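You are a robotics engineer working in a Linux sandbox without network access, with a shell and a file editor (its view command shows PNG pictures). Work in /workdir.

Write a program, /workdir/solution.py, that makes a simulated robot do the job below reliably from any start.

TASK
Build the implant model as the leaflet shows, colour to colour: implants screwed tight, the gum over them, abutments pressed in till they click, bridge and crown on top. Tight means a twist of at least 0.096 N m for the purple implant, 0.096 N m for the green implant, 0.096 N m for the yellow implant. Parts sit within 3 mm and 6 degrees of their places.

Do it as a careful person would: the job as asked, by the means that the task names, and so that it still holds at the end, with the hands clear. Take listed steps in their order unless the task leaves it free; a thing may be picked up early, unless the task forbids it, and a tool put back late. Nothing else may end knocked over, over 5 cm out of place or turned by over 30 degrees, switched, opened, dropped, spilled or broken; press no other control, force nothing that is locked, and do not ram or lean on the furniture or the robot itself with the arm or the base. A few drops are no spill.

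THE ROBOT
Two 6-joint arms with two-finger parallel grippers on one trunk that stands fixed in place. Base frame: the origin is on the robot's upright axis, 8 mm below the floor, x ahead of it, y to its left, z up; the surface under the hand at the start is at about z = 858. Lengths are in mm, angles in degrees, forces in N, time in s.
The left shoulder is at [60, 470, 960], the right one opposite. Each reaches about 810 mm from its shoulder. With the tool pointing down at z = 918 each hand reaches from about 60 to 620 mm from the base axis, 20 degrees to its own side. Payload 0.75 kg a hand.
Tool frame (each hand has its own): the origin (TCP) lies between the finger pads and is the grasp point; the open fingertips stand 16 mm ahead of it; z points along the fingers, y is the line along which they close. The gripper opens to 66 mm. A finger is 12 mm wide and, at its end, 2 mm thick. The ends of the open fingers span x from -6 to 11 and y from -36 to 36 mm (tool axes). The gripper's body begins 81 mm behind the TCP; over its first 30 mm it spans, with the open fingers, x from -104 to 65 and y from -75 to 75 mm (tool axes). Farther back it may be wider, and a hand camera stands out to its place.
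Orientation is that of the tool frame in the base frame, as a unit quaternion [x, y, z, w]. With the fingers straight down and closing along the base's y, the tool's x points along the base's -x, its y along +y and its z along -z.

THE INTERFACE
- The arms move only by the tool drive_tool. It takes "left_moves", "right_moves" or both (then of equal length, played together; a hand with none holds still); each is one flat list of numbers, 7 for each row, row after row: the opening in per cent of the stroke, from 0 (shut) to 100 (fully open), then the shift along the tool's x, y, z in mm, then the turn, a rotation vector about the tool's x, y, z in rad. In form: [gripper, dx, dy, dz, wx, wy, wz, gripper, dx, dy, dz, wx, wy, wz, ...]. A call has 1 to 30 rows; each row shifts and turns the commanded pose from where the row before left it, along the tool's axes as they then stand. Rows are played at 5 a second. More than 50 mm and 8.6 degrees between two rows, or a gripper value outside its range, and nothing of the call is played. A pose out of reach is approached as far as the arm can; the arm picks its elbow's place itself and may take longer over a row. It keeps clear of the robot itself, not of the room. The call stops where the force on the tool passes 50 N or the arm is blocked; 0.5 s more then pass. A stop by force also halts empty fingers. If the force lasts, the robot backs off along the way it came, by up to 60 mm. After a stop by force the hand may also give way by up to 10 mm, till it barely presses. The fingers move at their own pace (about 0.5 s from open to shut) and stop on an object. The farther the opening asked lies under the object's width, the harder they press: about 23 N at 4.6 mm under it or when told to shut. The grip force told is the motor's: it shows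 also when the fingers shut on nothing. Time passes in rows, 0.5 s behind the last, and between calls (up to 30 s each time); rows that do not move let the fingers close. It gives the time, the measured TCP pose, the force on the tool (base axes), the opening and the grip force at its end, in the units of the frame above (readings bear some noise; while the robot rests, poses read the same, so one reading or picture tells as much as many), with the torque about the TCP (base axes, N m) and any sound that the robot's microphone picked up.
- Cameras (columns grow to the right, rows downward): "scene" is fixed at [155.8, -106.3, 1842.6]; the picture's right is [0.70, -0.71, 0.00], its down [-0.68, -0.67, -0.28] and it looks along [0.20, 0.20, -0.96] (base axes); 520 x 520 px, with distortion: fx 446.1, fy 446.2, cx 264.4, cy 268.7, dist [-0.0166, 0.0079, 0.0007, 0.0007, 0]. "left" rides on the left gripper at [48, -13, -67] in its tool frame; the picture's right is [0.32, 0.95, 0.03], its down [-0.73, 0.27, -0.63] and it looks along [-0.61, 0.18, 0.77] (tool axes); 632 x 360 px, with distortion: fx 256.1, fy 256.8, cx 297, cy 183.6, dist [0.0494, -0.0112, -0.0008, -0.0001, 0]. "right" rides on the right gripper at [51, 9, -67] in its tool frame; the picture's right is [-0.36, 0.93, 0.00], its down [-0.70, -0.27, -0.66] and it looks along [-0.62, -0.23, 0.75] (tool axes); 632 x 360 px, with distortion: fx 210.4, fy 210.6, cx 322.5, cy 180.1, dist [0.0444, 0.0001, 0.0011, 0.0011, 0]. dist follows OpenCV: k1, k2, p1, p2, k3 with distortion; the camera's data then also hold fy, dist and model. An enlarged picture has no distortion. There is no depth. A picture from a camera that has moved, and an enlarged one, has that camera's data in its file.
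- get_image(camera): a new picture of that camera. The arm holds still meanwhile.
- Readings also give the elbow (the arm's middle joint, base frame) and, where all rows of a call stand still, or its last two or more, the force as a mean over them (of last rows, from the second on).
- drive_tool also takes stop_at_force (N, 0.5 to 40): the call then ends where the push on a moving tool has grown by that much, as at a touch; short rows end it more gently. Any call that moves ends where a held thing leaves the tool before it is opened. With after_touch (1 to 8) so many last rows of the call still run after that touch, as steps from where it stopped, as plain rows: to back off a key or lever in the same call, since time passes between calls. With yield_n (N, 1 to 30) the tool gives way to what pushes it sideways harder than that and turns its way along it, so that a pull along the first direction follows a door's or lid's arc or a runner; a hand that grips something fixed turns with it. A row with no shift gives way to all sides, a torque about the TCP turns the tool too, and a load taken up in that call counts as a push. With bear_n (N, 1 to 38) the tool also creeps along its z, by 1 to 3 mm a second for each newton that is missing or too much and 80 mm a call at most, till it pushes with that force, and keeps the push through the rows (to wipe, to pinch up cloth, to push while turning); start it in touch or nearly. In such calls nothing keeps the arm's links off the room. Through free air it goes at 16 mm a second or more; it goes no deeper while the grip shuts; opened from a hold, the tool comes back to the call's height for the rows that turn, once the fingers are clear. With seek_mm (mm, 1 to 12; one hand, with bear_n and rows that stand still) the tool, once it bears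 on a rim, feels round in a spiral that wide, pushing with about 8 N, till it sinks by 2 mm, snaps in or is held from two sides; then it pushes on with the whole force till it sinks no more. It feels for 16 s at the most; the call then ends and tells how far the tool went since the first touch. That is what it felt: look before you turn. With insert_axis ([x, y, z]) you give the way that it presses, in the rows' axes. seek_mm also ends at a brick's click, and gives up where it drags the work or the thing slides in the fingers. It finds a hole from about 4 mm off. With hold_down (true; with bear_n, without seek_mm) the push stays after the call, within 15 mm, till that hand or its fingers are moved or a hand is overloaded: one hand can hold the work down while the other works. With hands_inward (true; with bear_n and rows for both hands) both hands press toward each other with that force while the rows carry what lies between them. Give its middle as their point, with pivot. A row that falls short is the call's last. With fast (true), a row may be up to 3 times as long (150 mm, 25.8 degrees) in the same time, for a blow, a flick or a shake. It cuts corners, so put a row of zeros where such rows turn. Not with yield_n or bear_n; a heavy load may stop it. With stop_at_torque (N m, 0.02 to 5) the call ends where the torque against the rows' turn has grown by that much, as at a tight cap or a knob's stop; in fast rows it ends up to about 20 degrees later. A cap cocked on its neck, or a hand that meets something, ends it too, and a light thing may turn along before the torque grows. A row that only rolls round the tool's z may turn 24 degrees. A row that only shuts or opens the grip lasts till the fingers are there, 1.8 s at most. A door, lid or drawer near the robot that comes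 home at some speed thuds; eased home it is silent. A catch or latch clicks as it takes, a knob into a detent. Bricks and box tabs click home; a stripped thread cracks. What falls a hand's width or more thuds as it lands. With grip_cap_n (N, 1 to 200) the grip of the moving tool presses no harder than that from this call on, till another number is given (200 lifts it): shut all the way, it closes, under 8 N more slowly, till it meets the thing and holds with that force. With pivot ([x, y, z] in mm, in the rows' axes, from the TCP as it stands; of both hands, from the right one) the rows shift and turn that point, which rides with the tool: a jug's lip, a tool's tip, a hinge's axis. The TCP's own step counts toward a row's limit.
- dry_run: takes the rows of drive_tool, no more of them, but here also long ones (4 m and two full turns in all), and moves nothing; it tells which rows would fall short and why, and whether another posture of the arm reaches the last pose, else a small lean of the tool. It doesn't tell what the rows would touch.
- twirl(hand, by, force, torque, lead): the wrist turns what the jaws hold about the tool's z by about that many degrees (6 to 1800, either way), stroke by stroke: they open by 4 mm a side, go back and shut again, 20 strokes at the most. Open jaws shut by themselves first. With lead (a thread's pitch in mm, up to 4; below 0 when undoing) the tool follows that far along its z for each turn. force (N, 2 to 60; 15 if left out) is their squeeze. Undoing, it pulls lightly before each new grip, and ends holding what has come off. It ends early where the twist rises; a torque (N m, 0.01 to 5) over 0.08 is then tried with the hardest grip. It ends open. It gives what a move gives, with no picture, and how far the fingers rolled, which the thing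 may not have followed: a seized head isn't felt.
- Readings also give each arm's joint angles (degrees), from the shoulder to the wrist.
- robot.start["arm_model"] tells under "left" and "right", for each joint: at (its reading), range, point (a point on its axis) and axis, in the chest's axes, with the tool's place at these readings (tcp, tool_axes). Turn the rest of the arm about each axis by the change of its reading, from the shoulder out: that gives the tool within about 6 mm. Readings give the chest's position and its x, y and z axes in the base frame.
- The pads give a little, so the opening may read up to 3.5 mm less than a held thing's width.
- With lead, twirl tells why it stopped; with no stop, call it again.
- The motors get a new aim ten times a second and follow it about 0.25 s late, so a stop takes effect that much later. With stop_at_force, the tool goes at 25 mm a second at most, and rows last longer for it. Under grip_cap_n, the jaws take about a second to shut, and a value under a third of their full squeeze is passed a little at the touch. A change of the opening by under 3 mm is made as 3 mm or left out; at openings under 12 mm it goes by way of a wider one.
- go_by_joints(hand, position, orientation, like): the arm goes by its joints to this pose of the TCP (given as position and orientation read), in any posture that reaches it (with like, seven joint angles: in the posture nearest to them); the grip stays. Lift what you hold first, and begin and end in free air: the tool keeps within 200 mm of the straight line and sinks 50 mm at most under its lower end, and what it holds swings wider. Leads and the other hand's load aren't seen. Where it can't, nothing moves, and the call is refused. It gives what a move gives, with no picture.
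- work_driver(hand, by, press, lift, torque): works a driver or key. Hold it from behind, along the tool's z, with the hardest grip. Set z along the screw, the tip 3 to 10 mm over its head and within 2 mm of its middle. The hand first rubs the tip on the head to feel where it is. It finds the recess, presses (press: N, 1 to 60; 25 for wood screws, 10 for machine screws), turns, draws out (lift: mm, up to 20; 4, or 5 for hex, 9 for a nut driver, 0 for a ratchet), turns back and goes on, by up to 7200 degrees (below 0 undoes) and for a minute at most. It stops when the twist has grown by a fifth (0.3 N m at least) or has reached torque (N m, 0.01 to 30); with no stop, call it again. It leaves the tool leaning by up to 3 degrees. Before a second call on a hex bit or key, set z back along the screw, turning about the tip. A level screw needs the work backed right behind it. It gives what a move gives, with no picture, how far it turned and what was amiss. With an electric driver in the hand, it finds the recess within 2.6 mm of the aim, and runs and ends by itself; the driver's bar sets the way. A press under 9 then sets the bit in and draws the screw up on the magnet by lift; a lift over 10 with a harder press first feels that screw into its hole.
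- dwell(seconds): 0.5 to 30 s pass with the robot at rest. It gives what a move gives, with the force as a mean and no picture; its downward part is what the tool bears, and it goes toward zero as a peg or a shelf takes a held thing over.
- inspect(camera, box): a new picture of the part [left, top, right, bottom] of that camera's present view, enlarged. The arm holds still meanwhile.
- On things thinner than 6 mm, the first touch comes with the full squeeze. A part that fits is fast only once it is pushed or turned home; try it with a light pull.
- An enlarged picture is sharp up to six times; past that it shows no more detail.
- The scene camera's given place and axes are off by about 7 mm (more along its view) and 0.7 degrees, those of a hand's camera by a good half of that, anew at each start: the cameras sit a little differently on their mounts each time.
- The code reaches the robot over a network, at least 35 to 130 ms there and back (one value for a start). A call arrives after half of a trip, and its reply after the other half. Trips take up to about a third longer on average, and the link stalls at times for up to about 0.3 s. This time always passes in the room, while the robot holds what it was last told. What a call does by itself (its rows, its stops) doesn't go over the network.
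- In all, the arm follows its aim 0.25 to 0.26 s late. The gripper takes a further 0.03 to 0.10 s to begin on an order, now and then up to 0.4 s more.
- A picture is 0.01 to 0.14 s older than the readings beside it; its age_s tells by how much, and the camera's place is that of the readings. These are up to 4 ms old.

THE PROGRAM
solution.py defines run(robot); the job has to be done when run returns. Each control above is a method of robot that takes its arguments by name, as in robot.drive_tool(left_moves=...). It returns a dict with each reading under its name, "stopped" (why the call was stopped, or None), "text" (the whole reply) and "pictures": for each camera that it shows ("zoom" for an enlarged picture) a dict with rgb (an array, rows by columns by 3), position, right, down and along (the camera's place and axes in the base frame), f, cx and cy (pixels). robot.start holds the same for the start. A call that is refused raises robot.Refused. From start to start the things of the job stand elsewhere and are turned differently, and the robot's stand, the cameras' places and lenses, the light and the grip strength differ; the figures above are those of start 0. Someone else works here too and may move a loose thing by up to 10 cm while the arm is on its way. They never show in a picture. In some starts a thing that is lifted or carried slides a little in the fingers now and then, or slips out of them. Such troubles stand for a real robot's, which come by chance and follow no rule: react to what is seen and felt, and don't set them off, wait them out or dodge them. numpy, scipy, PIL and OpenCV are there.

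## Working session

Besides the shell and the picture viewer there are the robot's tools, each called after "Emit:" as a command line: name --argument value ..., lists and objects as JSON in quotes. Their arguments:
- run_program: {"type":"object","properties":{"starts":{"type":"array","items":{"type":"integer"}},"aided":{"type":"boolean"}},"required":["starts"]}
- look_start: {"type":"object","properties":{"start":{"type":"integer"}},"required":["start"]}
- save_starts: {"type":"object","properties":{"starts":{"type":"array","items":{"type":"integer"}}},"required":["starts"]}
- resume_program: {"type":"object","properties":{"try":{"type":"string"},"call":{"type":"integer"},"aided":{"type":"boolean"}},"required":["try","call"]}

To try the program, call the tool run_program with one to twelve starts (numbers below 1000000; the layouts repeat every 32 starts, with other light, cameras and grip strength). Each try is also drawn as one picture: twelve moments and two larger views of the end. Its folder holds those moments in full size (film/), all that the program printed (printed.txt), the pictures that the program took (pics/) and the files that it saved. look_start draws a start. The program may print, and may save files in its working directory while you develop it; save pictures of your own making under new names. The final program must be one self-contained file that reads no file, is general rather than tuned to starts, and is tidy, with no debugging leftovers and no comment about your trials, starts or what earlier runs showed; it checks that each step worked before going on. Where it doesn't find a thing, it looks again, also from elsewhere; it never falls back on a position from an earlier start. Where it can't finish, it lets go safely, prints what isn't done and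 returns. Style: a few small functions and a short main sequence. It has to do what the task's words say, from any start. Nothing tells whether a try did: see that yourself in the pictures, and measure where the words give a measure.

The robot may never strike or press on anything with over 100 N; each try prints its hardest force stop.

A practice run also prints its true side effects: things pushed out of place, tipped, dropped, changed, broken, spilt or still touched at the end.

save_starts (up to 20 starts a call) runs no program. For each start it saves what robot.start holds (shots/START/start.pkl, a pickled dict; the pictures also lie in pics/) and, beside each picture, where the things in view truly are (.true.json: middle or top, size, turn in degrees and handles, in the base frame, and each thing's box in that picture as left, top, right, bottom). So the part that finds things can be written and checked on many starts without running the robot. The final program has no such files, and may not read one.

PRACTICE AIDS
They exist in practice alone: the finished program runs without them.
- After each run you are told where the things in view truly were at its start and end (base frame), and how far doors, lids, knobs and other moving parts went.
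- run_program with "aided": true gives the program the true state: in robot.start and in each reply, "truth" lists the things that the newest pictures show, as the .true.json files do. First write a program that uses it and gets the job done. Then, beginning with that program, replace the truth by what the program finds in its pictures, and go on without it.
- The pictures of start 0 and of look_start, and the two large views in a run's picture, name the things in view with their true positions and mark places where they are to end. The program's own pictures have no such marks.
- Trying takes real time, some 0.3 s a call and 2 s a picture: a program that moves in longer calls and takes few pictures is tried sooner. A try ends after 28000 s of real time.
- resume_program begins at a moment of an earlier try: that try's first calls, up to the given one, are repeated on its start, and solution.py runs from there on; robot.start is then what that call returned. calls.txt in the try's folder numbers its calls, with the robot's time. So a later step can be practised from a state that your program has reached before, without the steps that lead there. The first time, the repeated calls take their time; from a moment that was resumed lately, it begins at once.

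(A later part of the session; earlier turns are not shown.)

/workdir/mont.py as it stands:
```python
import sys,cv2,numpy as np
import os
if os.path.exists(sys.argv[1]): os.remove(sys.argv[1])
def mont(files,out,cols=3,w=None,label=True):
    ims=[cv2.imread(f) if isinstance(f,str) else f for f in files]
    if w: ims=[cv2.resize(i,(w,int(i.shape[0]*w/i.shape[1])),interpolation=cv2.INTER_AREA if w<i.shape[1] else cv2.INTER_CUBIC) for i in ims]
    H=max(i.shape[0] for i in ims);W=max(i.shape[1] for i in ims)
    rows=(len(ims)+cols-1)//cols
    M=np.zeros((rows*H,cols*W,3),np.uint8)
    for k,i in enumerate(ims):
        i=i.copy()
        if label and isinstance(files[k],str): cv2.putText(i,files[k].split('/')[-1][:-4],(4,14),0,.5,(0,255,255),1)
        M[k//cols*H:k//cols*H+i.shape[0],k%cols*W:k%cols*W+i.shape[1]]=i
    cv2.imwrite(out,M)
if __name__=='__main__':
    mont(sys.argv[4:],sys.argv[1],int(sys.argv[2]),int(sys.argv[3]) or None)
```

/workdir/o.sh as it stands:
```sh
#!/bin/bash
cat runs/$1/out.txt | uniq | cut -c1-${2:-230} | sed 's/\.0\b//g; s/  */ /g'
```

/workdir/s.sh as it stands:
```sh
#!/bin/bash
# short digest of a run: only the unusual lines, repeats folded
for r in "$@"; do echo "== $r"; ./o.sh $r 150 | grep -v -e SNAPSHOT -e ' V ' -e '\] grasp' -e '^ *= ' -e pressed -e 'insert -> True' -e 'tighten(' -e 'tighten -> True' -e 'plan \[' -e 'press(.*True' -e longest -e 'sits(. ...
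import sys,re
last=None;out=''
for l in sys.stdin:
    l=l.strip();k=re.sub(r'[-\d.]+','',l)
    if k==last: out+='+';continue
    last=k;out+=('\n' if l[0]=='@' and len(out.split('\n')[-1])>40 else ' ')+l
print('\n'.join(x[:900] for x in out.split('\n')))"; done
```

Emit:
run_program --starts '[100,103,105,107,108,110,111,112,113,114,115,117]' --aided true

```text
start 100: the program ran to its end; ended at 1440 s after 925 calls; force stops 0; side effects: none; picture: runs/042_start100/film.png
truly, at the start (base frame, mm): gum mask middle [405.0, -242.0, 859.0], turned -21.0 degrees; single crown middle [471.0, 443.0, 868.0], turned -104.0 degrees; dental bridge middle [350.0, 362.0, 868.0], turned 80.0 degrees; purple implant middle [522.0, 184.0, 862.0], turned 179.0 degrees; green implant middle [503.0, 272.0, 862.0], turned 98.0 degrees; yellow implant middle [492.0, 44.0, 862.0], turned -139.0 degrees; green abutment middle [545.0, -68.0, 861.0], turned -134.0 degrees; yellow abutment middle [475.0, -202.0, 866.0], turned -1.0 degrees; purple abutment middle [519.0, -126.0, 861.0], turned -110.0 degrees; jawbone model middle [401.0, 33.0, 880.0], turned -92.0 degrees; implant stand middle [425.0, 197.0, 869.0], turned -89.0 degrees; abutment stand middle [407.0, -128.0, 861.0], turned -93.0 degrees; implant model leaflet middle [657.0, 168.0, 978.0], turned -96.0 degrees
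truly, at the end (base frame, mm): gum mask middle [381.0, 52.0, 915.0], turned -137.0 degrees; single crown middle [427.0, 95.0, 941.0], turned 43.0 degrees; dental bridge middle [366.0, 39.0, 941.0], turned 43.0 degrees; purple implant middle [397.0, 67.0, 900.0], turned -32.0 degrees; green implant middle [336.0, 10.0, 900.0], turned 49.0 degrees; yellow implant middle [427.0, 95.0, 900.0], turned -24.0 degrees; jawbone model middle [382.0, 53.0, 880.0], turned -137.0 degrees; implant stand middle [402.0, 214.0, 869.0], turned -88.0 degrees; abutment stand middle [407.0, -128.0, 861.0], turned -93.0 degrees
truly, parts that move: end lamp swivel turns from -70 (shut) to 70 (open) degrees: 0 at the start, 0 to 0 on the way, 0 at the end; end lamp lower arm turns from -30 (shut) to 30 (open) degrees: 0 at the start, 0 to 0 on the way, 0 at the end; teaching lamp lower arm turns from -30 (shut) to 30 (open) degrees: 0 at the start, 0 to 0 on the way, 0 at the end; teaching lamp swivel turns from -70 (shut) to 70 (open) degrees: -0 at the start, -0 to -0 on the way, -0 at the end; syringe screw plunger turns from 0 (shut) to 360 (open) degrees: 0 at the start, 0 to 0 on the way, 0 at the end; syringe screw plunger turns from 0 (shut) to 360 (open) degrees: 0 at the start, 0 to 0 on the way, 0 at the end; syringe screw plunger turns from 0 (shut) to 360 (open) degrees: -0 at the start, -0 to -0 on the way, -0 at the end; syringe screw plunger turns from 0 (shut) to 360 (open) degrees: 0 at the start, 0 to 0 on the way, 0 at the end
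VERDICT OK False

start 103: the program ran to its end; ended at 1606 s after 1054 calls; force stops 0; side effects: none; picture: runs/042_start103/film.png
truly, at the start (base frame, mm): gum mask middle [405.0, -295.0, 859.0], turned -2.0 degrees; single crown middle [432.0, 319.0, 868.0], turned 17.0 degrees; dental bridge middle [492.0, 195.0, 868.0], turned 1.0 degrees; purple implant middle [330.0, 40.0, 862.0], turned 178.0 degrees; green implant middle [529.0, 288.0, 863.0], turned -15.0 degrees; yellow implant middle [531.0, -63.0, 862.0], turned 76.0 degrees; green abutment middle [469.0, -245.0, 861.0], turned -172.0 degrees; yellow abutment middle [482.0, 29.0, 861.0], turned -120.0 degrees; purple abutment middle [508.0, -266.0, 861.0], turned -149.0 degrees; jawbone model middle [413.0, -46.0, 879.0], turned -93.0 degrees; abutment stand middle [406.0, -190.0, 862.0], turned -91.0 degrees; implant stand middle [445.0, 124.0, 875.0], turned -168.0 degrees; end lamp lower arm middle [681.0, -174.0, 1130.0], turned to 0.0 degrees (shut -30.0, open 30.0); implant model leaflet middle [676.0, 72.0, 982.0], turned -95.0 degrees; end lamp swivel middle [649.0, -194.0, 898.0], turned to 0.0 degrees (shut -70.0, open 70.0)
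truly, at the end (base frame, mm): gum mask middle [403.0, -42.0, 913.0], turned -97.0 degrees; single crown middle [411.0, 17.0, 938.0], turned -97.0 degrees; dental bridge middle [401.0, -61.0, 938.0], turned -97.0 degrees; purple implant middle [406.0, -22.0, 899.0], turned -74.0 degrees; green implant middle [396.0, -100.0, 899.0], turned -94.0 degrees; green abutment middle [396.0, -100.0, 925.0], turned -138.0 degrees; yellow abutment middle [411.0, 17.0, 925.0], turned -15.0 degrees; purple abutment middle [406.0, -22.0, 925.0], turned 20.0 degrees; abutment stand middle [406.0, -190.0, 862.0], turned -91.0 degrees; jawbone model middle [403.0, -42.0, 879.0], turned -97.0 degrees; implant stand middle [445.0, 124.0, 875.0], turned -168.0 degrees
truly, parts that move: end lamp lower arm turns from -30 (shut) to 30 (open) degrees: 0 at the start, 0 to 0 on the way, 0 at the end; end lamp swivel turns from -70 (shut) to 70 (open) degrees: 0 at the start, 0 to 0 on the way, 0 at the end; teaching lamp lower arm turns from -30 (shut) to 30 (open) degrees: 0 at the start, 0 to 0 on the way, 0 at the end; syringe screw plunger turns from 0 (shut) to 360 (open) degrees: 0 at the start, 0 to 0 on the way, 0 at the end; syringe screw plunger turns from 0 (shut) to 360 (open) degrees: 0 at the start, 0 to 0 on the way, 0 at the end; syringe screw plunger turns from 0 (shut) to 360 (open) degrees: -0 at the start, -0 to -0 on the way, -0 at the end; teaching lamp swivel turns from -70 (shut) to 70 (open) degrees: -0 at the start, -0 to -0 on the way, -0 at the end; syringe screw plunger turns from 0 (shut) to 360 (open) degrees: 0 at the start, 0 to 0 on the way, 0 at the end
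VERDICT OK False

start 105: the program ran to its end; ended at 1591 s after 996 calls; force stops 23, the hardest at 50 N; side effects: none; picture: runs/042_start105/film.png
truly, at the start (base frame, mm): gum mask middle [376.0, -290.0, 855.0], turned -9.0 degrees; single crown middle [501.0, 162.0, 863.0], turned 143.0 degrees; dental bridge middle [506.0, 310.0, 863.0], turned 151.0 degrees; purple implant middle [445.0, 229.0, 858.0], turned -117.0 degrees; green implant middle [522.0, -97.0, 858.0], turned 89.0 degrees; yellow implant middle [388.0, 83.0, 857.0], turned 112.0 degrees; green abutment middle [548.0, 20.0, 857.0], turned -168.0 degrees; yellow abutment middle [344.0, -116.0, 857.0], turned -40.0 degrees; purple abutment middle [315.0, -276.0, 862.0], turned 49.0 degrees; abutment stand middle [412.0, -224.0, 871.0], turned -137.0 degrees; jawbone model middle [429.0, -60.0, 875.0], turned -101.0 degrees; implant stand middle [476.0, 99.0, 865.0], turned -101.0 degrees; end lamp lower arm middle [678.0, -223.0, 1125.0], turned to 0.0 degrees (shut -30.0, open 30.0); end lamp swivel middle [644.0, -238.0, 893.0], turned to 0.0 degrees (shut -70.0, open 70.0)
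truly, at the end (base frame, mm): gum mask middle [396.0, -89.0, 909.0], turned -110.0 degrees; single crown middle [417.0, -32.0, 934.0], turned -109.0 degrees; dental bridge middle [389.0, -108.0, 934.0], turned 70.0 degrees; purple implant middle [403.0, -70.0, 895.0], turned 144.0 degrees; yellow implant middle [417.0, -32.0, 895.0], turned -125.0 degrees; green abutment middle [375.0, -145.0, 922.0], turned 125.0 degrees; yellow abutment middle [417.0, -32.0, 922.0], turned -7.0 degrees; jawbone model middle [396.0, -89.0, 875.0], turned -110.0 degrees; abutment stand middle [412.0, -224.0, 871.0], turned -137.0 degrees
truly, parts that move: end lamp lower arm turns from -30 (shut) to 30 (open) degrees: 0 at the start, 0 to 0 on the way, 0 at the end; end lamp swivel turns from -70 (shut) to 70 (open) degrees: 0 at the start, 0 to 0 on the way, 0 at the end; syringe screw plunger turns from 0 (shut) to 360 (open) degrees: -0 at the start, -0 to -0 on the way, -0 at the end; syringe screw plunger turns from 0 (shut) to 360 (open) degrees: -0 at the start, -0 to -0 on the way, -0 at the end; syringe screw plunger turns from 0 (shut) to 360 (open) degrees: 0 at the start, 0 to 0 on the way, 0 at the end; syringe screw plunger turns from 0 (shut) to 360 (open) degrees: 0 at the start, 0 to 0 on the way, 0 at the end; teaching lamp lower arm turns from -30 (shut) to 30 (open) degrees: 0 at the start, 0 to 0 on the way, 0 at the end; teaching lamp swivel turns from -70 (shut) to 70 (open) degrees: -0 at the start, -0 to -0 on the way, -0 at the end
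VERDICT OK False

start 107: the program ran to its end; ended at 1271 s after 761 calls; force stops 0; side effects: none; picture: runs/042_start107/film.png
truly, at the start (base frame, mm): gum mask middle [485.0, -407.0, 859.0], turned 156.0 degrees; single crown middle [521.0, -121.0, 867.0], turned -72.0 degrees; dental bridge middle [470.0, 304.0, 867.0], turned 17.0 degrees; purple implant middle [447.0, 111.0, 861.0], turned -5.0 degrees; green implant middle [331.0, -136.0, 862.0], turned 126.0 degrees; yellow implant middle [480.0, 190.0, 861.0], turned -158.0 degrees; green abutment middle [364.0, -365.0, 860.0], turned -65.0 degrees; yellow abutment middle [525.0, -301.0, 861.0], turned -105.0 degrees; purple abutment middle [527.0, -211.0, 861.0], turned 0.0 degrees; abutment stand middle [434.0, -298.0, 874.0], turned -31.0 degrees; implant stand middle [458.0, 29.0, 874.0], turned -157.0 degrees; jawbone model middle [427.0, -126.0, 878.0], turned -96.0 degrees; end lamp lower arm middle [690.0, -267.0, 1129.0], turned to 0.0 degrees (shut -30.0, open 30.0); end lamp swivel middle [657.0, -285.0, 897.0], turned to 0.0 degrees (shut -70.0, open 70.0); implant model leaflet middle [707.0, 21.0, 977.0], turned -102.0 degrees
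truly, at the end (base frame, mm): gum mask middle [422.0, -127.0, 911.0], turned -95.0 degrees; single crown middle [427.0, -69.0, 935.0], turned -94.0 degrees; dental bridge middle [421.0, -146.0, 936.0], turned 85.0 degrees; purple implant middle [424.0, -107.0, 897.0], turned -162.0 degrees; green implant middle [417.0, -184.0, 897.0], turned -141.0 degrees; yellow implant middle [427.0, -68.0, 897.0], turned -141.0 degrees; jawbone model middle [422.0, -126.0, 878.0], turned -95.0 degrees; abutment stand middle [434.0, -298.0, 874.0], turned -5.0 degrees; implant stand middle [458.0, 29.0, 874.0], turned -157.0 degrees
truly, parts that move: end lamp lower arm turns from -30 (shut) to 30 (open) degrees: 0 at the start, 0 to 0 on the way, 0 at the end; end lamp swivel turns from -70 (shut) to 70 (open) degrees: 0 at the start, 0 to 0 on the way, 0 at the end; teaching lamp lower arm turns from -30 (shut) to 30 (open) degrees: 0 at the start, 0 to 0 on the way, 0 at the end; teaching lamp swivel turns from -70 (shut) to 70 (open) degrees: -0 at the start, -0 to -0 on the way, -0 at the end; syringe screw plunger turns from 0 (shut) to 360 (open) degrees: -0 at the start, -0 to -0 on the way, -0 at the end; syringe screw plunger turns from 0 (shut) to 360 (open) degrees: 0 at the start, 0 to 0 on the way, 0 at the end; syringe screw plunger turns from 0 (shut) to 360 (open) degrees: 0 at the start, 0 to 0 on the way, 0 at the end; syringe screw plunger turns from 0 (shut) to 360 (open) degrees: 0 at the start, 0 to 0 on the way, 0 at the end
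VERDICT OK False

start 108: the program ran to its end; ended at 1484 s after 967 calls; force stops 0; side effects: none; picture: runs/042_start108/film.png
truly, at the start (base frame, mm): gum mask middle [433.0, -254.0, 852.0], turned -12.0 degrees; single crown middle [390.0, 350.0, 861.0], turned -116.0 degrees; dental bridge middle [470.0, 235.0, 861.0], turned 176.0 degrees; purple implant middle [361.0, 270.0, 855.0], turned -145.0 degrees; green implant middle [508.0, 349.0, 856.0], turned -153.0 degrees; yellow implant middle [360.0, 142.0, 855.0], turned 86.0 degrees; green abutment middle [563.0, -238.0, 854.0], turned -70.0 degrees; yellow abutment middle [530.0, -213.0, 855.0], turned -55.0 degrees; purple abutment middle [522.0, -50.0, 854.0], turned -94.0 degrees; implant stand middle [454.0, 164.0, 862.0], turned -97.0 degrees; jawbone model middle [424.0, -15.0, 873.0], turned -93.0 degrees; abutment stand middle [434.0, -175.0, 855.0], turned -90.0 degrees; end lamp lower arm middle [695.0, -122.0, 1122.0], turned to 0.0 degrees (shut -30.0, open 30.0); end lamp swivel middle [664.0, -144.0, 890.0], turned to 0.0 degrees (shut -70.0, open 70.0)
truly, at the end (base frame, mm): gum mask middle [409.0, -4.0, 908.0], turned -97.0 degrees; single crown middle [415.0, 57.0, 933.0], turned 83.0 degrees; dental bridge middle [407.0, -25.0, 933.0], turned 84.0 degrees; purple implant middle [411.0, 16.0, 893.0], turned -124.0 degrees; green implant middle [402.0, -65.0, 893.0], turned 170.0 degrees; yellow implant middle [416.0, 57.0, 893.0], turned -179.0 degrees; abutment stand middle [434.0, -175.0, 855.0], turned -90.0 degrees; jawbone model middle [409.0, -4.0, 873.0], turned -96.0 degrees; implant stand middle [455.0, 166.0, 862.0], turned -98.0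 degrees
truly, parts that move: end lamp lower arm turns from -30 (shut) to 30 (open) degrees: 0 at the start, 0 to 0 on the way, 0 at the end; end lamp swivel turns from -70 (shut) to 70 (open) degrees: 0 at the start, 0 to 0 on the way, 0 at the end; teaching lamp lower arm turns from -30 (shut) to 30 (open) degrees: 0 at the start, 0 to 0 on the way, 0 at the end; syringe screw plunger turns from 0 (shut) to 360 (open) degrees: 0 at the start, 0 to 0 on the way, 0 at the end; syringe screw plunger turns from 0 (shut) to 360 (open) degrees: 0 at the start, 0 to 0 on the way, 0 at the end; teaching lamp swivel turns from -70 (shut) to 70 (open) degrees: -0 at the start, -0 to -0 on the way, -0 at the end; syringe screw plunger turns from 0 (shut) to 360 (open) degrees: 0 at the start, 0 to 0 on the way, 0 at the end; syringe screw plunger turns from 0 (shut) to 360 (open) degrees: 0 at the start, 0 to 0 on the way, 0 at the end
VERDICT OK False

start 110: the program ran to its end; ended at 1619 s after 1026 calls; force stops 0; side effects: none; picture: runs/042_start110/film.png
truly, at the start (base frame, mm): gum mask middle [435.0, -194.0, 866.0], turned 3.0 degrees; single crown middle [359.0, 297.0, 875.0], turned -161.0 degrees; dental bridge middle [479.0, 312.0, 875.0], turned 16.0 degrees; purple implant middle [370.0, 414.0, 869.0], turned 159.0 degrees; green implant middle [546.0, 30.0, 869.0], turned 174.0 degrees; yellow implant middle [516.0, 138.0, 869.0], turned -155.0 degrees; green abutment middle [503.0, -146.0, 868.0], turned -3.0 degrees; yellow abutment middle [387.0, -163.0, 874.0], turned -123.0 degrees; purple abutment middle [550.0, -19.0, 868.0], turned 67.0 degrees; jawbone model middle [419.0, 64.0, 886.0], turned -84.0 degrees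; implant stand middle [416.0, 225.0, 882.0], turned 23.0 degrees; abutment stand middle [432.0, -100.0, 868.0], turned -93.0 degrees; end lamp lower arm middle [705.0, -18.0, 1136.0], turned to 0.0 degrees (shut -30.0, open 30.0)
truly, at the end (base frame, mm): gum mask middle [411.0, 71.0, 920.0], turned -88.0 degrees; single crown middle [408.0, 130.0, 945.0], turned 91.0 degrees; dental bridge middle [410.0, 51.0, 945.0], turned 92.0 degrees; purple implant middle [410.0, 90.0, 905.0], turned -133.0 degrees; green implant middle [412.0, 11.0, 905.0], turned -154.0 degrees; yellow implant middle [409.0, 130.0, 905.0], turned -138.0 degrees; yellow abutment middle [409.0, 130.0, 932.0], turned -155.0 degrees; purple abutment middle [410.0, 90.0, 932.0], turned -5.0 degrees; implant stand middle [416.0, 225.0, 882.0], turned 23.0 degrees; jawbone model middle [410.0, 70.0, 886.0], turned -88.0 degrees; abutment stand middle [432.0, -100.0, 868.0], turned -93.0 degrees
truly, parts that move: end lamp lower arm turns from -30 (shut) to 30 (open) degrees: 0 at the start, 0 to 0 on the way, 0 at the end; end lamp swivel turns from -70 (shut) to 70 (open) degrees: 0 at the start, 0 to 0 on the way, 0 at the end; syringe screw plunger turns from 0 (shut) to 360 (open) degrees: 0 at the start, 0 to 0 on the way, 0 at the end; syringe screw plunger turns from 0 (shut) to 360 (open) degrees: -0 at the start, -0 to -0 on the way, -0 at the end; syringe screw plunger turns from 0 (shut) to 360 (open) degrees: 0 at the start, 0 to 0 on the way, 0 at the end; syringe screw plunger turns from 0 (shut) to 360 (open) degrees: 0 at the start, 0 to 0 on the way, 0 at the end; syringe screw plunger turns from 0 (shut) to 360 (open) degrees: 0 at the start, 0 to 0 on the way, 0 at the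 end; syringe screw plunger turns from 0 (shut) to 360 (open) degrees: 0 at the start, 0 to 0 on the way, 0 at the end
VERDICT OK False

start 111: the program ran to its end; ended at 1428 s after 933 calls; force stops 0; side effects: none; picture: runs/042_start111/film.png
truly, at the start (base frame, mm): gum mask middle [335.0, -337.0, 854.0], turned 0.0 degrees; single crown middle [337.0, 179.0, 863.0], turned 162.0 degrees; dental bridge middle [462.0, 152.0, 863.0], turned 4.0 degrees; purple implant middle [505.0, 330.0, 857.0], turned 73.0 degrees; green implant middle [345.0, 278.0, 858.0], turned -68.0 degrees; yellow implant middle [496.0, -17.0, 857.0], turned -73.0 degrees; green abutment middle [441.0, -297.0, 856.0], turned -15.0 degrees; yellow abutment middle [504.0, -109.0, 856.0], turned 123.0 degrees; purple abutment middle [502.0, -190.0, 856.0], turned -176.0 degrees; abutment stand middle [389.0, -237.0, 857.0], turned -86.0 degrees; implant stand middle [418.0, 83.0, 864.0], turned -105.0 degrees; jawbone model middle [391.0, -67.0, 874.0], turned -100.0 degrees; end lamp lower arm middle [650.0, -210.0, 1125.0], turned to 0.0 degrees (shut -30.0, open 30.0); end lamp swivel middle [617.0, -229.0, 893.0], turned to 0.0 degrees (shut -70.0, open 70.0); implant model leaflet middle [645.0, 53.0, 976.0], turned -94.0 degrees
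truly, at the end (base frame, mm): gum mask middle [383.0, -72.0, 907.0], turned -98.0 degrees; single crown middle [391.0, -13.0, 932.0], turned 83.0 degrees; dental bridge middle [381.0, -90.0, 932.0], turned -98.0 degrees; green implant middle [375.0, -129.0, 893.0], turned 45.0 degrees; yellow implant middle [392.0, -13.0, 893.0], turned 59.0 degrees; jawbone model middle [383.0, -71.0, 874.0], turned -98.0 degrees; abutment stand middle [389.0, -237.0, 857.0], turned -86.0 degrees; implant stand middle [418.0, 83.0, 864.0], turned -105.0 degrees
truly, parts that move: end lamp lower arm turns from -30 (shut) to 30 (open) degrees: 0 at the start, 0 to 0 on the way, 0 at the end; end lamp swivel turns from -70 (shut) to 70 (open) degrees: 0 at the start, 0 to 0 on the way, 0 at the end; teaching lamp lower arm turns from -30 (shut) to 30 (open) degrees: 0 at the start, 0 to 0 on the way, 0 at the end; syringe screw plunger turns from 0 (shut) to 360 (open) degrees: 0 at the start, 0 to 0 on the way, 0 at the end; syringe screw plunger turns from 0 (shut) to 360 (open) degrees: -0 at the start, -0 to -0 on the way, -0 at the end; syringe screw plunger turns from 0 (shut) to 360 (open) degrees: -0 at the start, -0 to -0 on the way, -0 at the end; teaching lamp swivel turns from -70 (shut) to 70 (open) degrees: -0 at the start, -0 to -0 on the way, -0 at the end; syringe screw plunger turns from 0 (shut) to 360 (open) degrees: 0 at the start, 0 to 0 on the way, 0 at the end
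VERDICT OK False

start 112: the program ran to its end; ended at 1285 s after 801 calls; force stops 0; side effects: none; picture: runs/042_start112/film.png
truly, at the start (base frame, mm): gum mask middle [459.0, -318.0, 853.0], turned -16.0 degrees; single crown middle [465.0, 366.0, 861.0], turned -122.0 degrees; dental bridge middle [347.0, 178.0, 861.0], turned -10.0 degrees; purple implant middle [415.0, 107.0, 872.0], turned 17.0 degrees; green implant middle [490.0, 235.0, 856.0], turned 161.0 degrees; yellow implant middle [386.0, 277.0, 855.0], turned 62.0 degrees; green abutment middle [449.0, -170.0, 855.0], turned 94.0 degrees; yellow abutment middle [518.0, -247.0, 855.0], turned 66.0 degrees; purple abutment middle [436.0, -137.0, 855.0], turned -83.0 degrees; abutment stand middle [369.0, -227.0, 855.0], turned -93.0 degrees; jawbone model middle [369.0, -63.0, 873.0], turned -97.0 degrees; implant stand middle [416.0, 107.0, 863.0], turned -90.0 degrees; end lamp lower arm middle [632.0, -186.0, 1123.0], turned to 0.0 degrees (shut -30.0, open 30.0); end lamp swivel middle [600.0, -206.0, 891.0], turned to 0.0 degrees (shut -70.0, open 70.0); implant model leaflet middle [622.0, 32.0, 969.0], turned -93.0 degrees
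truly, at the end (base frame, mm): gum mask middle [361.0, -59.0, 907.0], turned -99.0 degrees; single crown middle [370.0, 0.0, 932.0], turned 81.0 degrees; dental bridge middle [358.0, -79.0, 932.0], turned -99.0 degrees; purple implant middle [364.0, -40.0, 892.0], turned 81.0 degrees; green implant middle [352.0, -118.0, 892.0], turned -139.0 degrees; yellow implant middle [371.0, 0.0, 892.0], turned -159.0 degrees; green abutment middle [352.0, -118.0, 919.0], turned 151.0 degrees; purple abutment middle [364.0, -40.0, 919.0], turned -36.0 degrees; abutment stand middle [369.0, -227.0, 855.0], turned -93.0 degrees; jawbone model middle [361.0, -59.0, 873.0], turned -99.0 degrees; implant stand middle [416.0, 107.0, 863.0], turned -90.0 degrees
truly, parts that move: end lamp lower arm turns from -30 (shut) to 30 (open) degrees: 0 at the start, 0 to 0 on the way, 0 at the end; end lamp swivel turns from -70 (shut) to 70 (open) degrees: 0 at the start, 0 to 0 on the way, 0 at the end; syringe screw plunger turns from 0 (shut) to 360 (open) degrees: -0 at the start, -0 to -0 on the way, -0 at the end; syringe screw plunger turns from 0 (shut) to 360 (open) degrees: 0 at the start, 0 to 0 on the way, 0 at the end; syringe screw plunger turns from 0 (shut) to 360 (open) degrees: -0 at the start, -0 to -0 on the way, -0 at the end; syringe screw plunger turns from 0 (shut) to 360 (open) degrees: -0 at the start, -0 to -0 on the way, -0 at the end
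VERDICT OK False

start 113: the program ran to its end; ended at 1100 s after 690 calls; force stops 0; side effects: none; picture: runs/042_start113/film.png
truly, at the start (base frame, mm): gum mask middle [357.0, -385.0, 852.0], turned 10.0 degrees; single crown middle [489.0, 216.0, 861.0], turned 146.0 degrees; dental bridge middle [405.0, 106.0, 861.0], turned 2.0 degrees; purple implant middle [530.0, 155.0, 855.0], turned 125.0 degrees; green implant middle [514.0, -65.0, 855.0], turned -80.0 degrees; yellow implant middle [521.0, 83.0, 855.0], turned -175.0 degrees; green abutment middle [302.0, -349.0, 854.0], turned -130.0 degrees; yellow abutment middle [292.0, -183.0, 854.0], turned 132.0 degrees; purple abutment middle [468.0, -403.0, 854.0], turned -12.0 degrees; abutment stand middle [382.0, -293.0, 854.0], turned -98.0 degrees; jawbone model middle [397.0, -135.0, 872.0], turned -104.0 degrees; end lamp lower arm middle [650.0, -281.0, 1123.0], turned to 0.0 degrees (shut -30.0, open 30.0); teaching lamp lower arm middle [788.0, 502.0, 1107.0], turned to 0.0 degrees (shut -30.0, open 30.0); end lamp swivel middle [617.0, -298.0, 891.0], turned to 0.0 degrees (shut -70.0, open 70.0); teaching lamp swivel middle [732.0, 487.0, 891.0], turned to -0.0 degrees (shut -70.0, open 70.0)
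truly, at the end (base frame, mm): gum mask middle [393.0, -135.0, 905.0], turned -103.0 degrees; single crown middle [407.0, -78.0, 929.0], turned 77.0 degrees; dental bridge middle [389.0, -154.0, 929.0], turned -103.0 degrees; purple implant middle [398.0, -116.0, 891.0], turned 8.0 degrees; yellow implant middle [407.0, -78.0, 891.0], turned -9.0 degrees; jawbone model middle [394.0, -135.0, 872.0], turned -103.0 degrees; abutment stand middle [382.0, -293.0, 854.0], turned -98.0 degrees; implant stand middle [423.0, 26.0, 867.0], turned 2.0 degrees
truly, parts that move: end lamp lower arm turns from -30 (shut) to 30 (open) degrees: 0 at the start, 0 to 0 on the way, 0 at the end; teaching lamp lower arm turns from -30 (shut) to 30 (open) degrees: 0 at the start, 0 to 0 on the way, 0 at the end; end lamp swivel turns from -70 (shut) to 70 (open) degrees: 0 at the start, 0 to 0 on the way, 0 at the end; teaching lamp swivel turns from -70 (shut) to 70 (open) degrees: -0 at the start, -0 to -0 on the way, -0 at the end; syringe screw plunger turns from 0 (shut) to 360 (open) degrees: 0 at the start, 0 to 0 on the way, 0 at the end; syringe screw plunger turns from 0 (shut) to 360 (open) degrees: 0 at the start, 0 to 0 on the way, 0 at the end; syringe screw plunger turns from 0 (shut) to 360 (open) degrees: 0 at the start, 0 to 0 on the way, 0 at the end
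VERDICT OK False

start 114: the program ran to its end; ended at 1410 s after 831 calls; force stops 0; side effects: none; picture: runs/042_start114/film.png
truly, at the start (base frame, mm): gum mask middle [511.0, -378.0, 851.0], turned 7.0 degrees; single crown middle [483.0, 157.0, 860.0], turned -146.0 degrees; dental bridge middle [376.0, 171.0, 860.0], turned -28.0 degrees; purple implant middle [353.0, -83.0, 854.0], turned -66.0 degrees; green implant middle [518.0, 270.0, 855.0], turned 28.0 degrees; yellow implant middle [335.0, 269.0, 854.0], turned 112.0 degrees; green abutment middle [517.0, -339.0, 854.0], turned 88.0 degrees; yellow abutment middle [548.0, -44.0, 853.0], turned 21.0 degrees; purple abutment middle [601.0, -304.0, 853.0], turned -85.0 degrees; implant stand middle [432.0, 31.0, 861.0], turned -76.0 degrees; jawbone model middle [438.0, -140.0, 871.0], turned -84.0 degrees; abutment stand middle [481.0, -299.0, 854.0], turned -85.0 degrees; implant model leaflet middle [681.0, 23.0, 975.0], turned -85.0 degrees; end lamp lower arm middle [724.0, -220.0, 1122.0], turned to 0.0 degrees (shut -30.0, open 30.0)
truly, at the end (base frame, mm): gum mask middle [434.0, -140.0, 905.0], turned -84.0 degrees; single crown middle [428.0, -81.0, 930.0], turned 96.0 degrees; dental bridge middle [436.0, -160.0, 930.0], turned -84.0 degrees; purple implant middle [432.0, -120.0, 891.0], turned 19.0 degrees; yellow implant middle [428.0, -81.0, 891.0], turned 117.0 degrees; yellow abutment middle [428.0, -81.0, 917.0], turned 32.0 degrees; jawbone model middle [434.0, -140.0, 871.0], turned -84.0 degrees; implant stand middle [432.0, 31.0, 861.0], turned -76.0 degrees
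truly, parts that move: end lamp lower arm turns from -30 (shut) to 30 (open) degrees: 0 at the start, 0 to 0 on the way, 0 at the end; end lamp swivel turns from -70 (shut) to 70 (open) degrees: 0 at the start, 0 to 0 on the way, 0 at the end; syringe screw plunger turns from 0 (shut) to 360 (open) degrees: -0 at the start, -0 to -0 on the way, -0 at the end; syringe screw plunger turns from 0 (shut) to 360 (open) degrees: -0 at the start, -0 to -0 on the way, -0 at the end; syringe screw plunger turns from 0 (shut) to 360 (open) degrees: -0 at the start, -0 to -0 on the way, -0 at the end; teaching lamp lower arm turns from -30 (shut) to 30 (open) degrees: 0 at the start, 0 to 0 on the way, 0 at the end; syringe screw plunger turns from 0 (shut) to 360 (open) degrees: -0 at the start, -0 to -0 on the way, -0 at the end; syringe screw plunger turns from 0 (shut) to 360 (open) degrees: -0 at the start, -0 to -0 on the way, -0 at the end
VERDICT OK False

start 115: the program ran to its end; ended at 1292 s after 784 calls; force stops 0; side effects: none; picture: runs/042_start115/film.png
truly, at the start (base frame, mm): gum mask middle [438.0, -301.0, 855.0], turned 18.0 degrees; single crown middle [433.0, 378.0, 864.0], turned -140.0 degrees; dental bridge middle [440.0, 245.0, 864.0], turned -141.0 degrees; purple implant middle [307.0, 296.0, 858.0], turned -84.0 degrees; green implant middle [532.0, 50.0, 858.0], turned -40.0 degrees; yellow implant middle [355.0, 378.0, 858.0], turned 108.0 degrees; green abutment middle [421.0, -309.0, 868.0], turned -166.0 degrees; yellow abutment middle [606.0, -129.0, 862.0], turned 54.0 degrees; purple abutment middle [565.0, -288.0, 862.0], turned -113.0 degrees; jawbone model middle [420.0, -27.0, 875.0], turned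 -85.0 degrees; implant stand middle [414.0, 145.0, 865.0], turned -101.0 degrees; abutment stand middle [460.0, -185.0, 857.0], turned -81.0 degrees; implant model leaflet middle [653.0, 193.0, 971.0], turned -82.0 degrees; end lamp lower arm middle [706.0, -98.0, 1125.0], turned to 0.0 degrees (shut -30.0, open 30.0)
truly, at the end (base frame, mm): gum mask middle [414.0, -29.0, 909.0], turned -84.0 degrees; single crown middle [408.0, 30.0, 934.0], turned 96.0 degrees; dental bridge middle [416.0, -49.0, 934.0], turned 96.0 degrees; purple implant middle [412.0, -9.0, 895.0], turned -133.0 degrees; green implant middle [421.0, -88.0, 895.0], turned -108.0 degrees; yellow implant middle [408.0, 31.0, 895.0], turned -76.0 degrees; green abutment middle [421.0, -88.0, 921.0], turned -103.0 degrees; implant stand middle [414.0, 145.0, 865.0], turned -101.0 degrees; jawbone model middle [414.0, -29.0, 875.0], turned -84.0 degrees; abutment stand middle [460.0, -185.0, 857.0], turned -81.0 degrees
truly, parts that move: end lamp lower arm turns from -30 (shut) to 30 (open) degrees: 0 at the start, 0 to 0 on the way, 0 at the end; end lamp swivel turns from -70 (shut) to 70 (open) degrees: 0 at the start, 0 to 0 on the way, 0 at the end; teaching lamp swivel turns from -70 (shut) to 70 (open) degrees: -0 at the start, -0 to -0 on the way, -0 at the end; syringe screw plunger turns from 0 (shut) to 360 (open) degrees: 0 at the start, 0 to 0 on the way, 0 at the end; syringe screw plunger turns from 0 (shut) to 360 (open) degrees: 0 at the start, 0 to 0 on the way, 0 at the end; syringe screw plunger turns from 0 (shut) to 360 (open) degrees: -0 at the start, -0 to -0 on the way, -0 at the end; syringe screw plunger turns from 0 (shut) to 360 (open) degrees: 0 at the start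, 0 to 0 on the way, 0 at the end
VERDICT OK False

start 117: the program ran to its end; ended at 1333 s after 814 calls; force stops 0; side effects: none; picture: runs/042_start117/film.png
truly, at the start (base frame, mm): gum mask middle [372.0, -344.0, 857.0], turned 6.0 degrees; single crown middle [636.0, 252.0, 866.0], turned -11.0 degrees; dental bridge middle [538.0, 179.0, 866.0], turned 65.0 degrees; purple implant middle [404.0, 155.0, 860.0], turned -60.0 degrees; green implant middle [509.0, 307.0, 861.0], turned -24.0 degrees; yellow implant middle [531.0, -3.0, 860.0], turned 56.0 degrees; green abutment middle [497.0, -171.0, 859.0], turned 165.0 degrees; yellow abutment middle [369.0, -14.0, 865.0], turned -39.0 degrees; purple abutment middle [489.0, -325.0, 860.0], turned -90.0 degrees; abutment stand middle [394.0, -257.0, 860.0], turned -85.0 degrees; jawbone model middle [414.0, -84.0, 878.0], turned -104.0 degrees; implant stand middle [457.0, 81.0, 874.0], turned -21.0 degrees; end lamp lower arm middle [660.0, -251.0, 1127.0], turned to 0.0 degrees (shut -30.0, open 30.0); end lamp swivel middle [625.0, -266.0, 896.0], turned to 0.0 degrees (shut -70.0, open 70.0); implant model leaflet middle [688.0, -20.0, 980.0], turned -107.0 degrees
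truly, at the end (base frame, mm): gum mask middle [402.0, -89.0, 914.0], turned -108.0 degrees; single crown middle [422.0, -30.0, 939.0], turned -107.0 degrees; dental bridge middle [396.0, -108.0, 939.0], turned 72.0 degrees; purple implant middle [409.0, -69.0, 898.0], turned -94.0 degrees; yellow implant middle [422.0, -29.0, 898.0], turned -101.0 degrees; green abutment middle [384.0, -148.0, 926.0], turned 178.0 degrees; abutment stand middle [394.0, -257.0, 860.0], turned -85.0 degrees; jawbone model middle [403.0, -89.0, 878.0], turned -108.0 degrees; implant stand middle [457.0, 81.0, 874.0], turned -21.0 degrees
truly, parts that move: end lamp lower arm turns from -30 (shut) to 30 (open) degrees: 0 at the start, 0 to 0 on the way, 0 at the end; end lamp swivel turns from -70 (shut) to 70 (open) degrees: 0 at the start, 0 to 0 on the way, 0 at the end; syringe screw plunger turns from 0 (shut) to 360 (open) degrees: -0 at the start, -0 to -0 on the way, -0 at the end; syringe screw plunger turns from 0 (shut) to 360 (open) degrees: -0 at the start, -0 to -0 on the way, -0 at the end; syringe screw plunger turns from 0 (shut) to 360 (open) degrees: 0 at the start, 0 to 0 on the way, 0 at the end; syringe screw plunger turns from 0 (shut) to 360 (open) degrees: -0 at the start, -0 to -0 on the way, -0 at the end
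VERDICT OK False
```

```bash
cd /workdir; ./s.sh 042_start100 042_start105 | cut -c1-700; ./o.sh 042_start100 170 | grep -e ' tw ' -e mount -e longest
```

```text
== 042_start100
 @87yi sits [ -1.3 -0.3 -15.4] t1.2/21 h110.2
@267pi [272] plan_aside(tall))+ sits [ -0.7 0. -15.8] t0.3/96 h111.6 [470] glimpse(left jaw)!++ [474] visit(left)! tighten! [483] low score sits 0 sits [ -1.1 0.7 -29.8] t1/-35 h-1.4
@505gi sits [ -0.5 -0.6 -15.6] t0.4/30 h171.8
@692gum sits [ 0.1 0.5 -1.2] t0.9/165 h0.1
@722ya @773pa @825ga @862bridge sits [ 1.1 -1. 16.5] t0.4/117 h-180
@893crown sits [-0.6 -0.4 16. ] t1/78 h179.6 VERDICT OK False real 1789.3475422859192
== 042_start105
 @85yi sits [ -0.4 0.4 -17.8] t0.1/-118 h114
@286pi sits [ -1.1 -1.2 -18. ] t1.6/50 h26.3
@458gi sits [ 0.9 -1.3 -18.5] t1.4/137 h137.7
@598gum sits [0.8 0.2 0.1] t0.3/-62 h-0.1
@657ya @686pa @714ga [761] press(left greena 45)!++++ <822 drive_tool> stopped in row 4 (left hand): the force on the tool passed its limit at 50 N (the readings are from after the stop); the commanded [823] travel(left [ -70.7 44.7 70.8 106.3 43.2 -121.4])! insert! <824 drive_tool> stopped in row 8 (left hand): the force on the tool passed its limit at 50 N (the readings are from after the stop); the commanded [825] travel(left [-36.8 45.3 56.7 12.3 95.9 31.6])! <826 drive_tool> stopped in row 8 (left hand): the force on the tool passed its limit at 50 N (the readings are from after the stop); the commanded [827] travel(left [-33.3 49.3 49.1 5.3 102.4 13.2])! <828 drive_tool> stopped in row
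@919bridge sits [-1.1 0.5 15.3] t1/103 h-179.3
@946crown sits [-0.9 0.5 15.9] t1/90 h1.4 VERDICT OK False real 2025.0733737945557
[87 120s] mount(yellow implant)
 [115 176s] longest_stroke(yellow implant) -> (left 0 -160 160)
 tw 3 9 4 2 9 15 13 23 18 20 23 23 22 24 -> 1 level -30 z 37 w 22.9 jaw [403.9 37.1] -92.1
 tw 52 -> 2 level -30 z 41 w 22.2 jaw [404.2 39.3] -92.9
[267 411s] mount(purple implant)
 [319 492s] longest_stroke(purple implant) -> (left 0 -160 160)
 tw 16 19 24 22 24 24 21 20 6 2 5 25 35 43 -> 2 level -30 z 36 w 22.2 jaw [400. 43.7] -95.8
 [485 739s] longest_stroke(purple implant) -> (left 0 -160 160)
 tw 40 -> 2 level -30 z 40 w 22.1 jaw [387.9 48.6] -130.3
 tw 66 -> 2 level -30 z 39 w 22.2 jaw [388.2 49.1] -131.9
[505 774s] mount(green implant)
 [536 826s] longest_stroke(green implant) -> (left 0 -160 160)
 tw 6 4 8 7 8 13 13 15 17 15 20 21 20 26 -> 1 level -30 z 36 w 22.2 jaw [385.1 53.2] -136
 tw 23 58 -> 2 level -30 z 39 w 22.2 jaw [385.9 53.1] -136.6
[692 1065s] mount(gum)
[722 1107s] mount(yellow abutment)
[773 1194s] mount(purple abutment)
[825 1288s] mount(green abutment)
[862 1346s] mount(bridge)
[893 1394s] mount(crown)
```

```bash
cd /workdir && awk '$1>=435 && $1<=470' runs/042_start100/moves.txt | sed 's/  */ /g' | cut -c1-150; python mont.py tmp/m.png 3 400 $(ls runs/042_start100/fits/04[2-7]*_jaw.jpg | head -6)
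```

```text
435 follow stroke l [401.1, 67.8, 925.6] [ 49.2 39.1 56.7 1.3 86.1 -17.5] 22.2 F [5.0, -5.8, -6.4] [0.25, 0.15, 0.04]
436 follow stroke l [401.0, 67.5, 925.4] [ 49.2 39.1 56.7 1.3 86. -23.5] 22.2 F [6.8, -8.8, -4.0] [0.26, 0.04, 0.04]
437 follow stroke l [400.6, 67.3, 925.2] [ 49.3 39.1 56.8 1.3 86. -29.3] 22.2 F [5.2, -5.9, -2.7] [0.1, -0.17, 0.08]
438 follow stroke l [400.4, 67.3, 925.1] [ 49.3 39.1 56.8 1.3 86. -35.4] 22.2 F [13.6, -15.4, 1.0] [0.19, 0.03, 0.05]
439 follow stroke l [400.1, 67.1, 925.1] [ 49.3 39. 56.9 1.3 86. -41.4] 22.2 F [13.0, -14.1, 3.1] [0.04, -0.11, 0.07]
440 follow stroke l [399.7, 67.2, 925.1] [ 49.4 39. 56.9 1.3 86. -47.4] 22.2 F [12.2, -14.6, 2.9] [0.03, -0.11, 0.06]
441 follow stroke l [399.4, 67.4, 925.0] [ 49.4 39. 57. 1.3 86. -53.3] 22.2 F [9.4, -9.9, 0.2] [-0.27, -0.34, 0.11]
442 follow stroke l [399.0, 67.5, 924.9] [ 49.4 39. 57. 1.2 86. -59.2] 22.2 F [9.5, -11.5, 1.3] [-0.3, -0.33, 0.08]
443 follow stroke l [398.6, 67.7, 924.9] [ 49.5 38.6 57.8 1.2 85.4 -65.1] 22.2 F [4.4, -4.3, -3.8] [-0.21, -0.09, 0.07]
444 follow stroke l [398.2, 67.8, 924.9] [ 49.5 38.6 57.7 1.2 85.5 -71.3] 22.2 F [-7.4, 9.9, -12.3] [-0.29, -0.26, 0.06]
445 follow stroke l [398.1, 68.1, 924.8] [ 49.5 38.5 57.8 1.2 85.5 -77.2] 22.2 F [10.4, -10.3, -1.2] [-0.32, -0.24, 0.06]
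446 follow stroke l [397.7, 68.3, 924.7] [ 49.5 38.4 58. 1.1 85.4 -83. ] 22.2 F [13.6, -13.6, 1.7] [-0.19, -0.09, 0.08]
447 follow stroke l [397.5, 68.4, 924.7] [ 49.5 38.4 58. 1.1 85.5 -89. ] 22.2 F [4.1, -2.8, -2.8] [-0.22, -0.34, 0.04]
448 follow stroke l [397.2, 68.8, 924.6] [ 49.5 38. 58.7 1.2 84.9 -95.1] 22.2 F [15.3, -17.1, 2.9] [0.53, 0.18, 0.04]
449 follow stroke l [395.9, 70.0, 924.6] [ 49.5 38.1 58.7 1.3 85.4 -101. ] 22.2 F [-6.2, 9.0, -14.1] [-0.41, -0.32, 0.1]
450 follow stroke l [396.3, 69.9, 924.9] [ 49.5 38. 58.7 1.1 85.3 -107.2] 22.2 F [1.7, -0.8, -8.4] [0.37, 0.25, 0.01]
451 follow stroke l [396.1, 69.3, 925.0] [ 49.6 38. 58.7 1.1 85.2 -113.3] 22.2 F [6.2, -6.5, -5.7] [0.15, 0.06, 0.06]
452 follow stroke l [396.1, 69.6, 924.6] [ 49.5 37.9 59.1 1.3 84.9 -118.8] 22.2 F [11.5, -13.5, 1.0] [0.11, 0.02, 0.16]
453 follow stroke l [396.1, 69.7, 924.6] [ 49.5 37.9 59.1 1.2 84.9 -120.7] 22.2 F [7.7, -8.8, -2.8] [-0.24, -0.1, 0.19]
454 follow stroke l [396.0, 70.0, 924.2] [ 49.5 37.8 59.3 1.2 84.7 -122.7] 22.2 F [14.7, -15.0, 1.8] [0.33, 0.34, 0.24]
455 follow stroke l [396.0, 70.0, 924.3] [ 49.5 37.8 59.2 1.2 84.8 -124.9] 22.2 F [2.4, -1.8, -6.3] [-0.15, -0.11, 0.22]
456 follow stroke l [396.0, 70.2, 924.2] [ 49.5 37.8 59.2 1.2 84.8 -126.5] 22.2 F [2.4, -0.7, -5.3] [-0.31, -0.15, 0.24]
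457 follow stroke l [396.0, 70.3, 924.2] [ 49.5 37.8 59.3 1.2 84.8 -128.8] 22.2 F [13.4, -13.7, -0.1] [0.16, 0.24, 0.24]
458 follow stroke l [396.0, 70.5, 924.2] [ 49.5 37.7 59.5 1.1 84.6 -130.6] 22.2 F [15.0, -15.7, 1.8] [0.29, 0.28, 0.21]
459 follow stroke l [395.8, 70.6, 924.4] [ 49.5 37.7 59.4 1.2 84.7 -132.5] 22.2 F [9.7, -9.7, -5.3] [0.03, 0.01, 0.2]
460 follow stroke l [395.4, 71.1, 924.9] [ 49.5 37.7 59.3 1.2 85. -135. ] 22.2 F [-9.4, 15.1, -14.0] [-0.13, -0.19, 0.06]
461 follow stroke l [395.6, 70.9, 924.8] [ 49.5 37.7 59.4 1.2 84.9 -141.1] 22.2 F [-0.4, 0.8, -9.1] [0.16, 0.02, 0.02]
462 follow stroke l [395.6, 70.8, 924.8] [ 49.5 37.7 59.4 1.2 84.9 -147.3] 22.2 F [3.3, -5.2, -7.7] [0.31, 0.11, 0.05]
463 follow stroke l [395.8, 70.8, 924.4] [ 49.5 37.7 59.4 1.2 84.7 -152.7] 22.2 F [12.1, -13.3, -0.1] [0.34, 0.24, 0.25]
464 follow stroke l [395.9, 71.0, 924.4] [ 49.5 37.7 59.4 1.2 84.8 -154.3] 22.2 F [11.2, -13.6, 1.5] [0.37, 0.17, 0.35]
465 follow stroke l [395.9, 71.0, 924.4] [ 49.5 37.7 59.5 1.2 84.7 -154.7] 22.2 F [10.4, -13.8, 0.0] [0.22, 0.2, 0.43]
466 ease tighten l [396.0, 70.9, 924.5] [ 49.5 37.7 59.4 1.2 84.7 -154.8] 22.2 F [-3.0, 5.3, -4.7] [-0.03, 0.04, -0.02]
467 grip let_go l [395.9, 70.9, 924.5] [ 49.5 37.7 59.4 1.2 84.7 -154.8] 34.2 F [4.1, -3.5, 0.8] [0.02, 0.14, -0.02]
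468 follow dip l [395.8, 69.7, 946.9] [ 49.6 35.3 59.3 1.1 85. -154.7] 34.2 F [3.3, -1.9, -4.5] [-0.01, 0.03, -0.06]
469 follow travel l [402.8, 65.5, 953.2] [49.2 36.3 56.2 1.5 86.1 22. ] 34.2 F [-3.6, 3.6, 0.7] [0.2, 0.09, -0.01]
```

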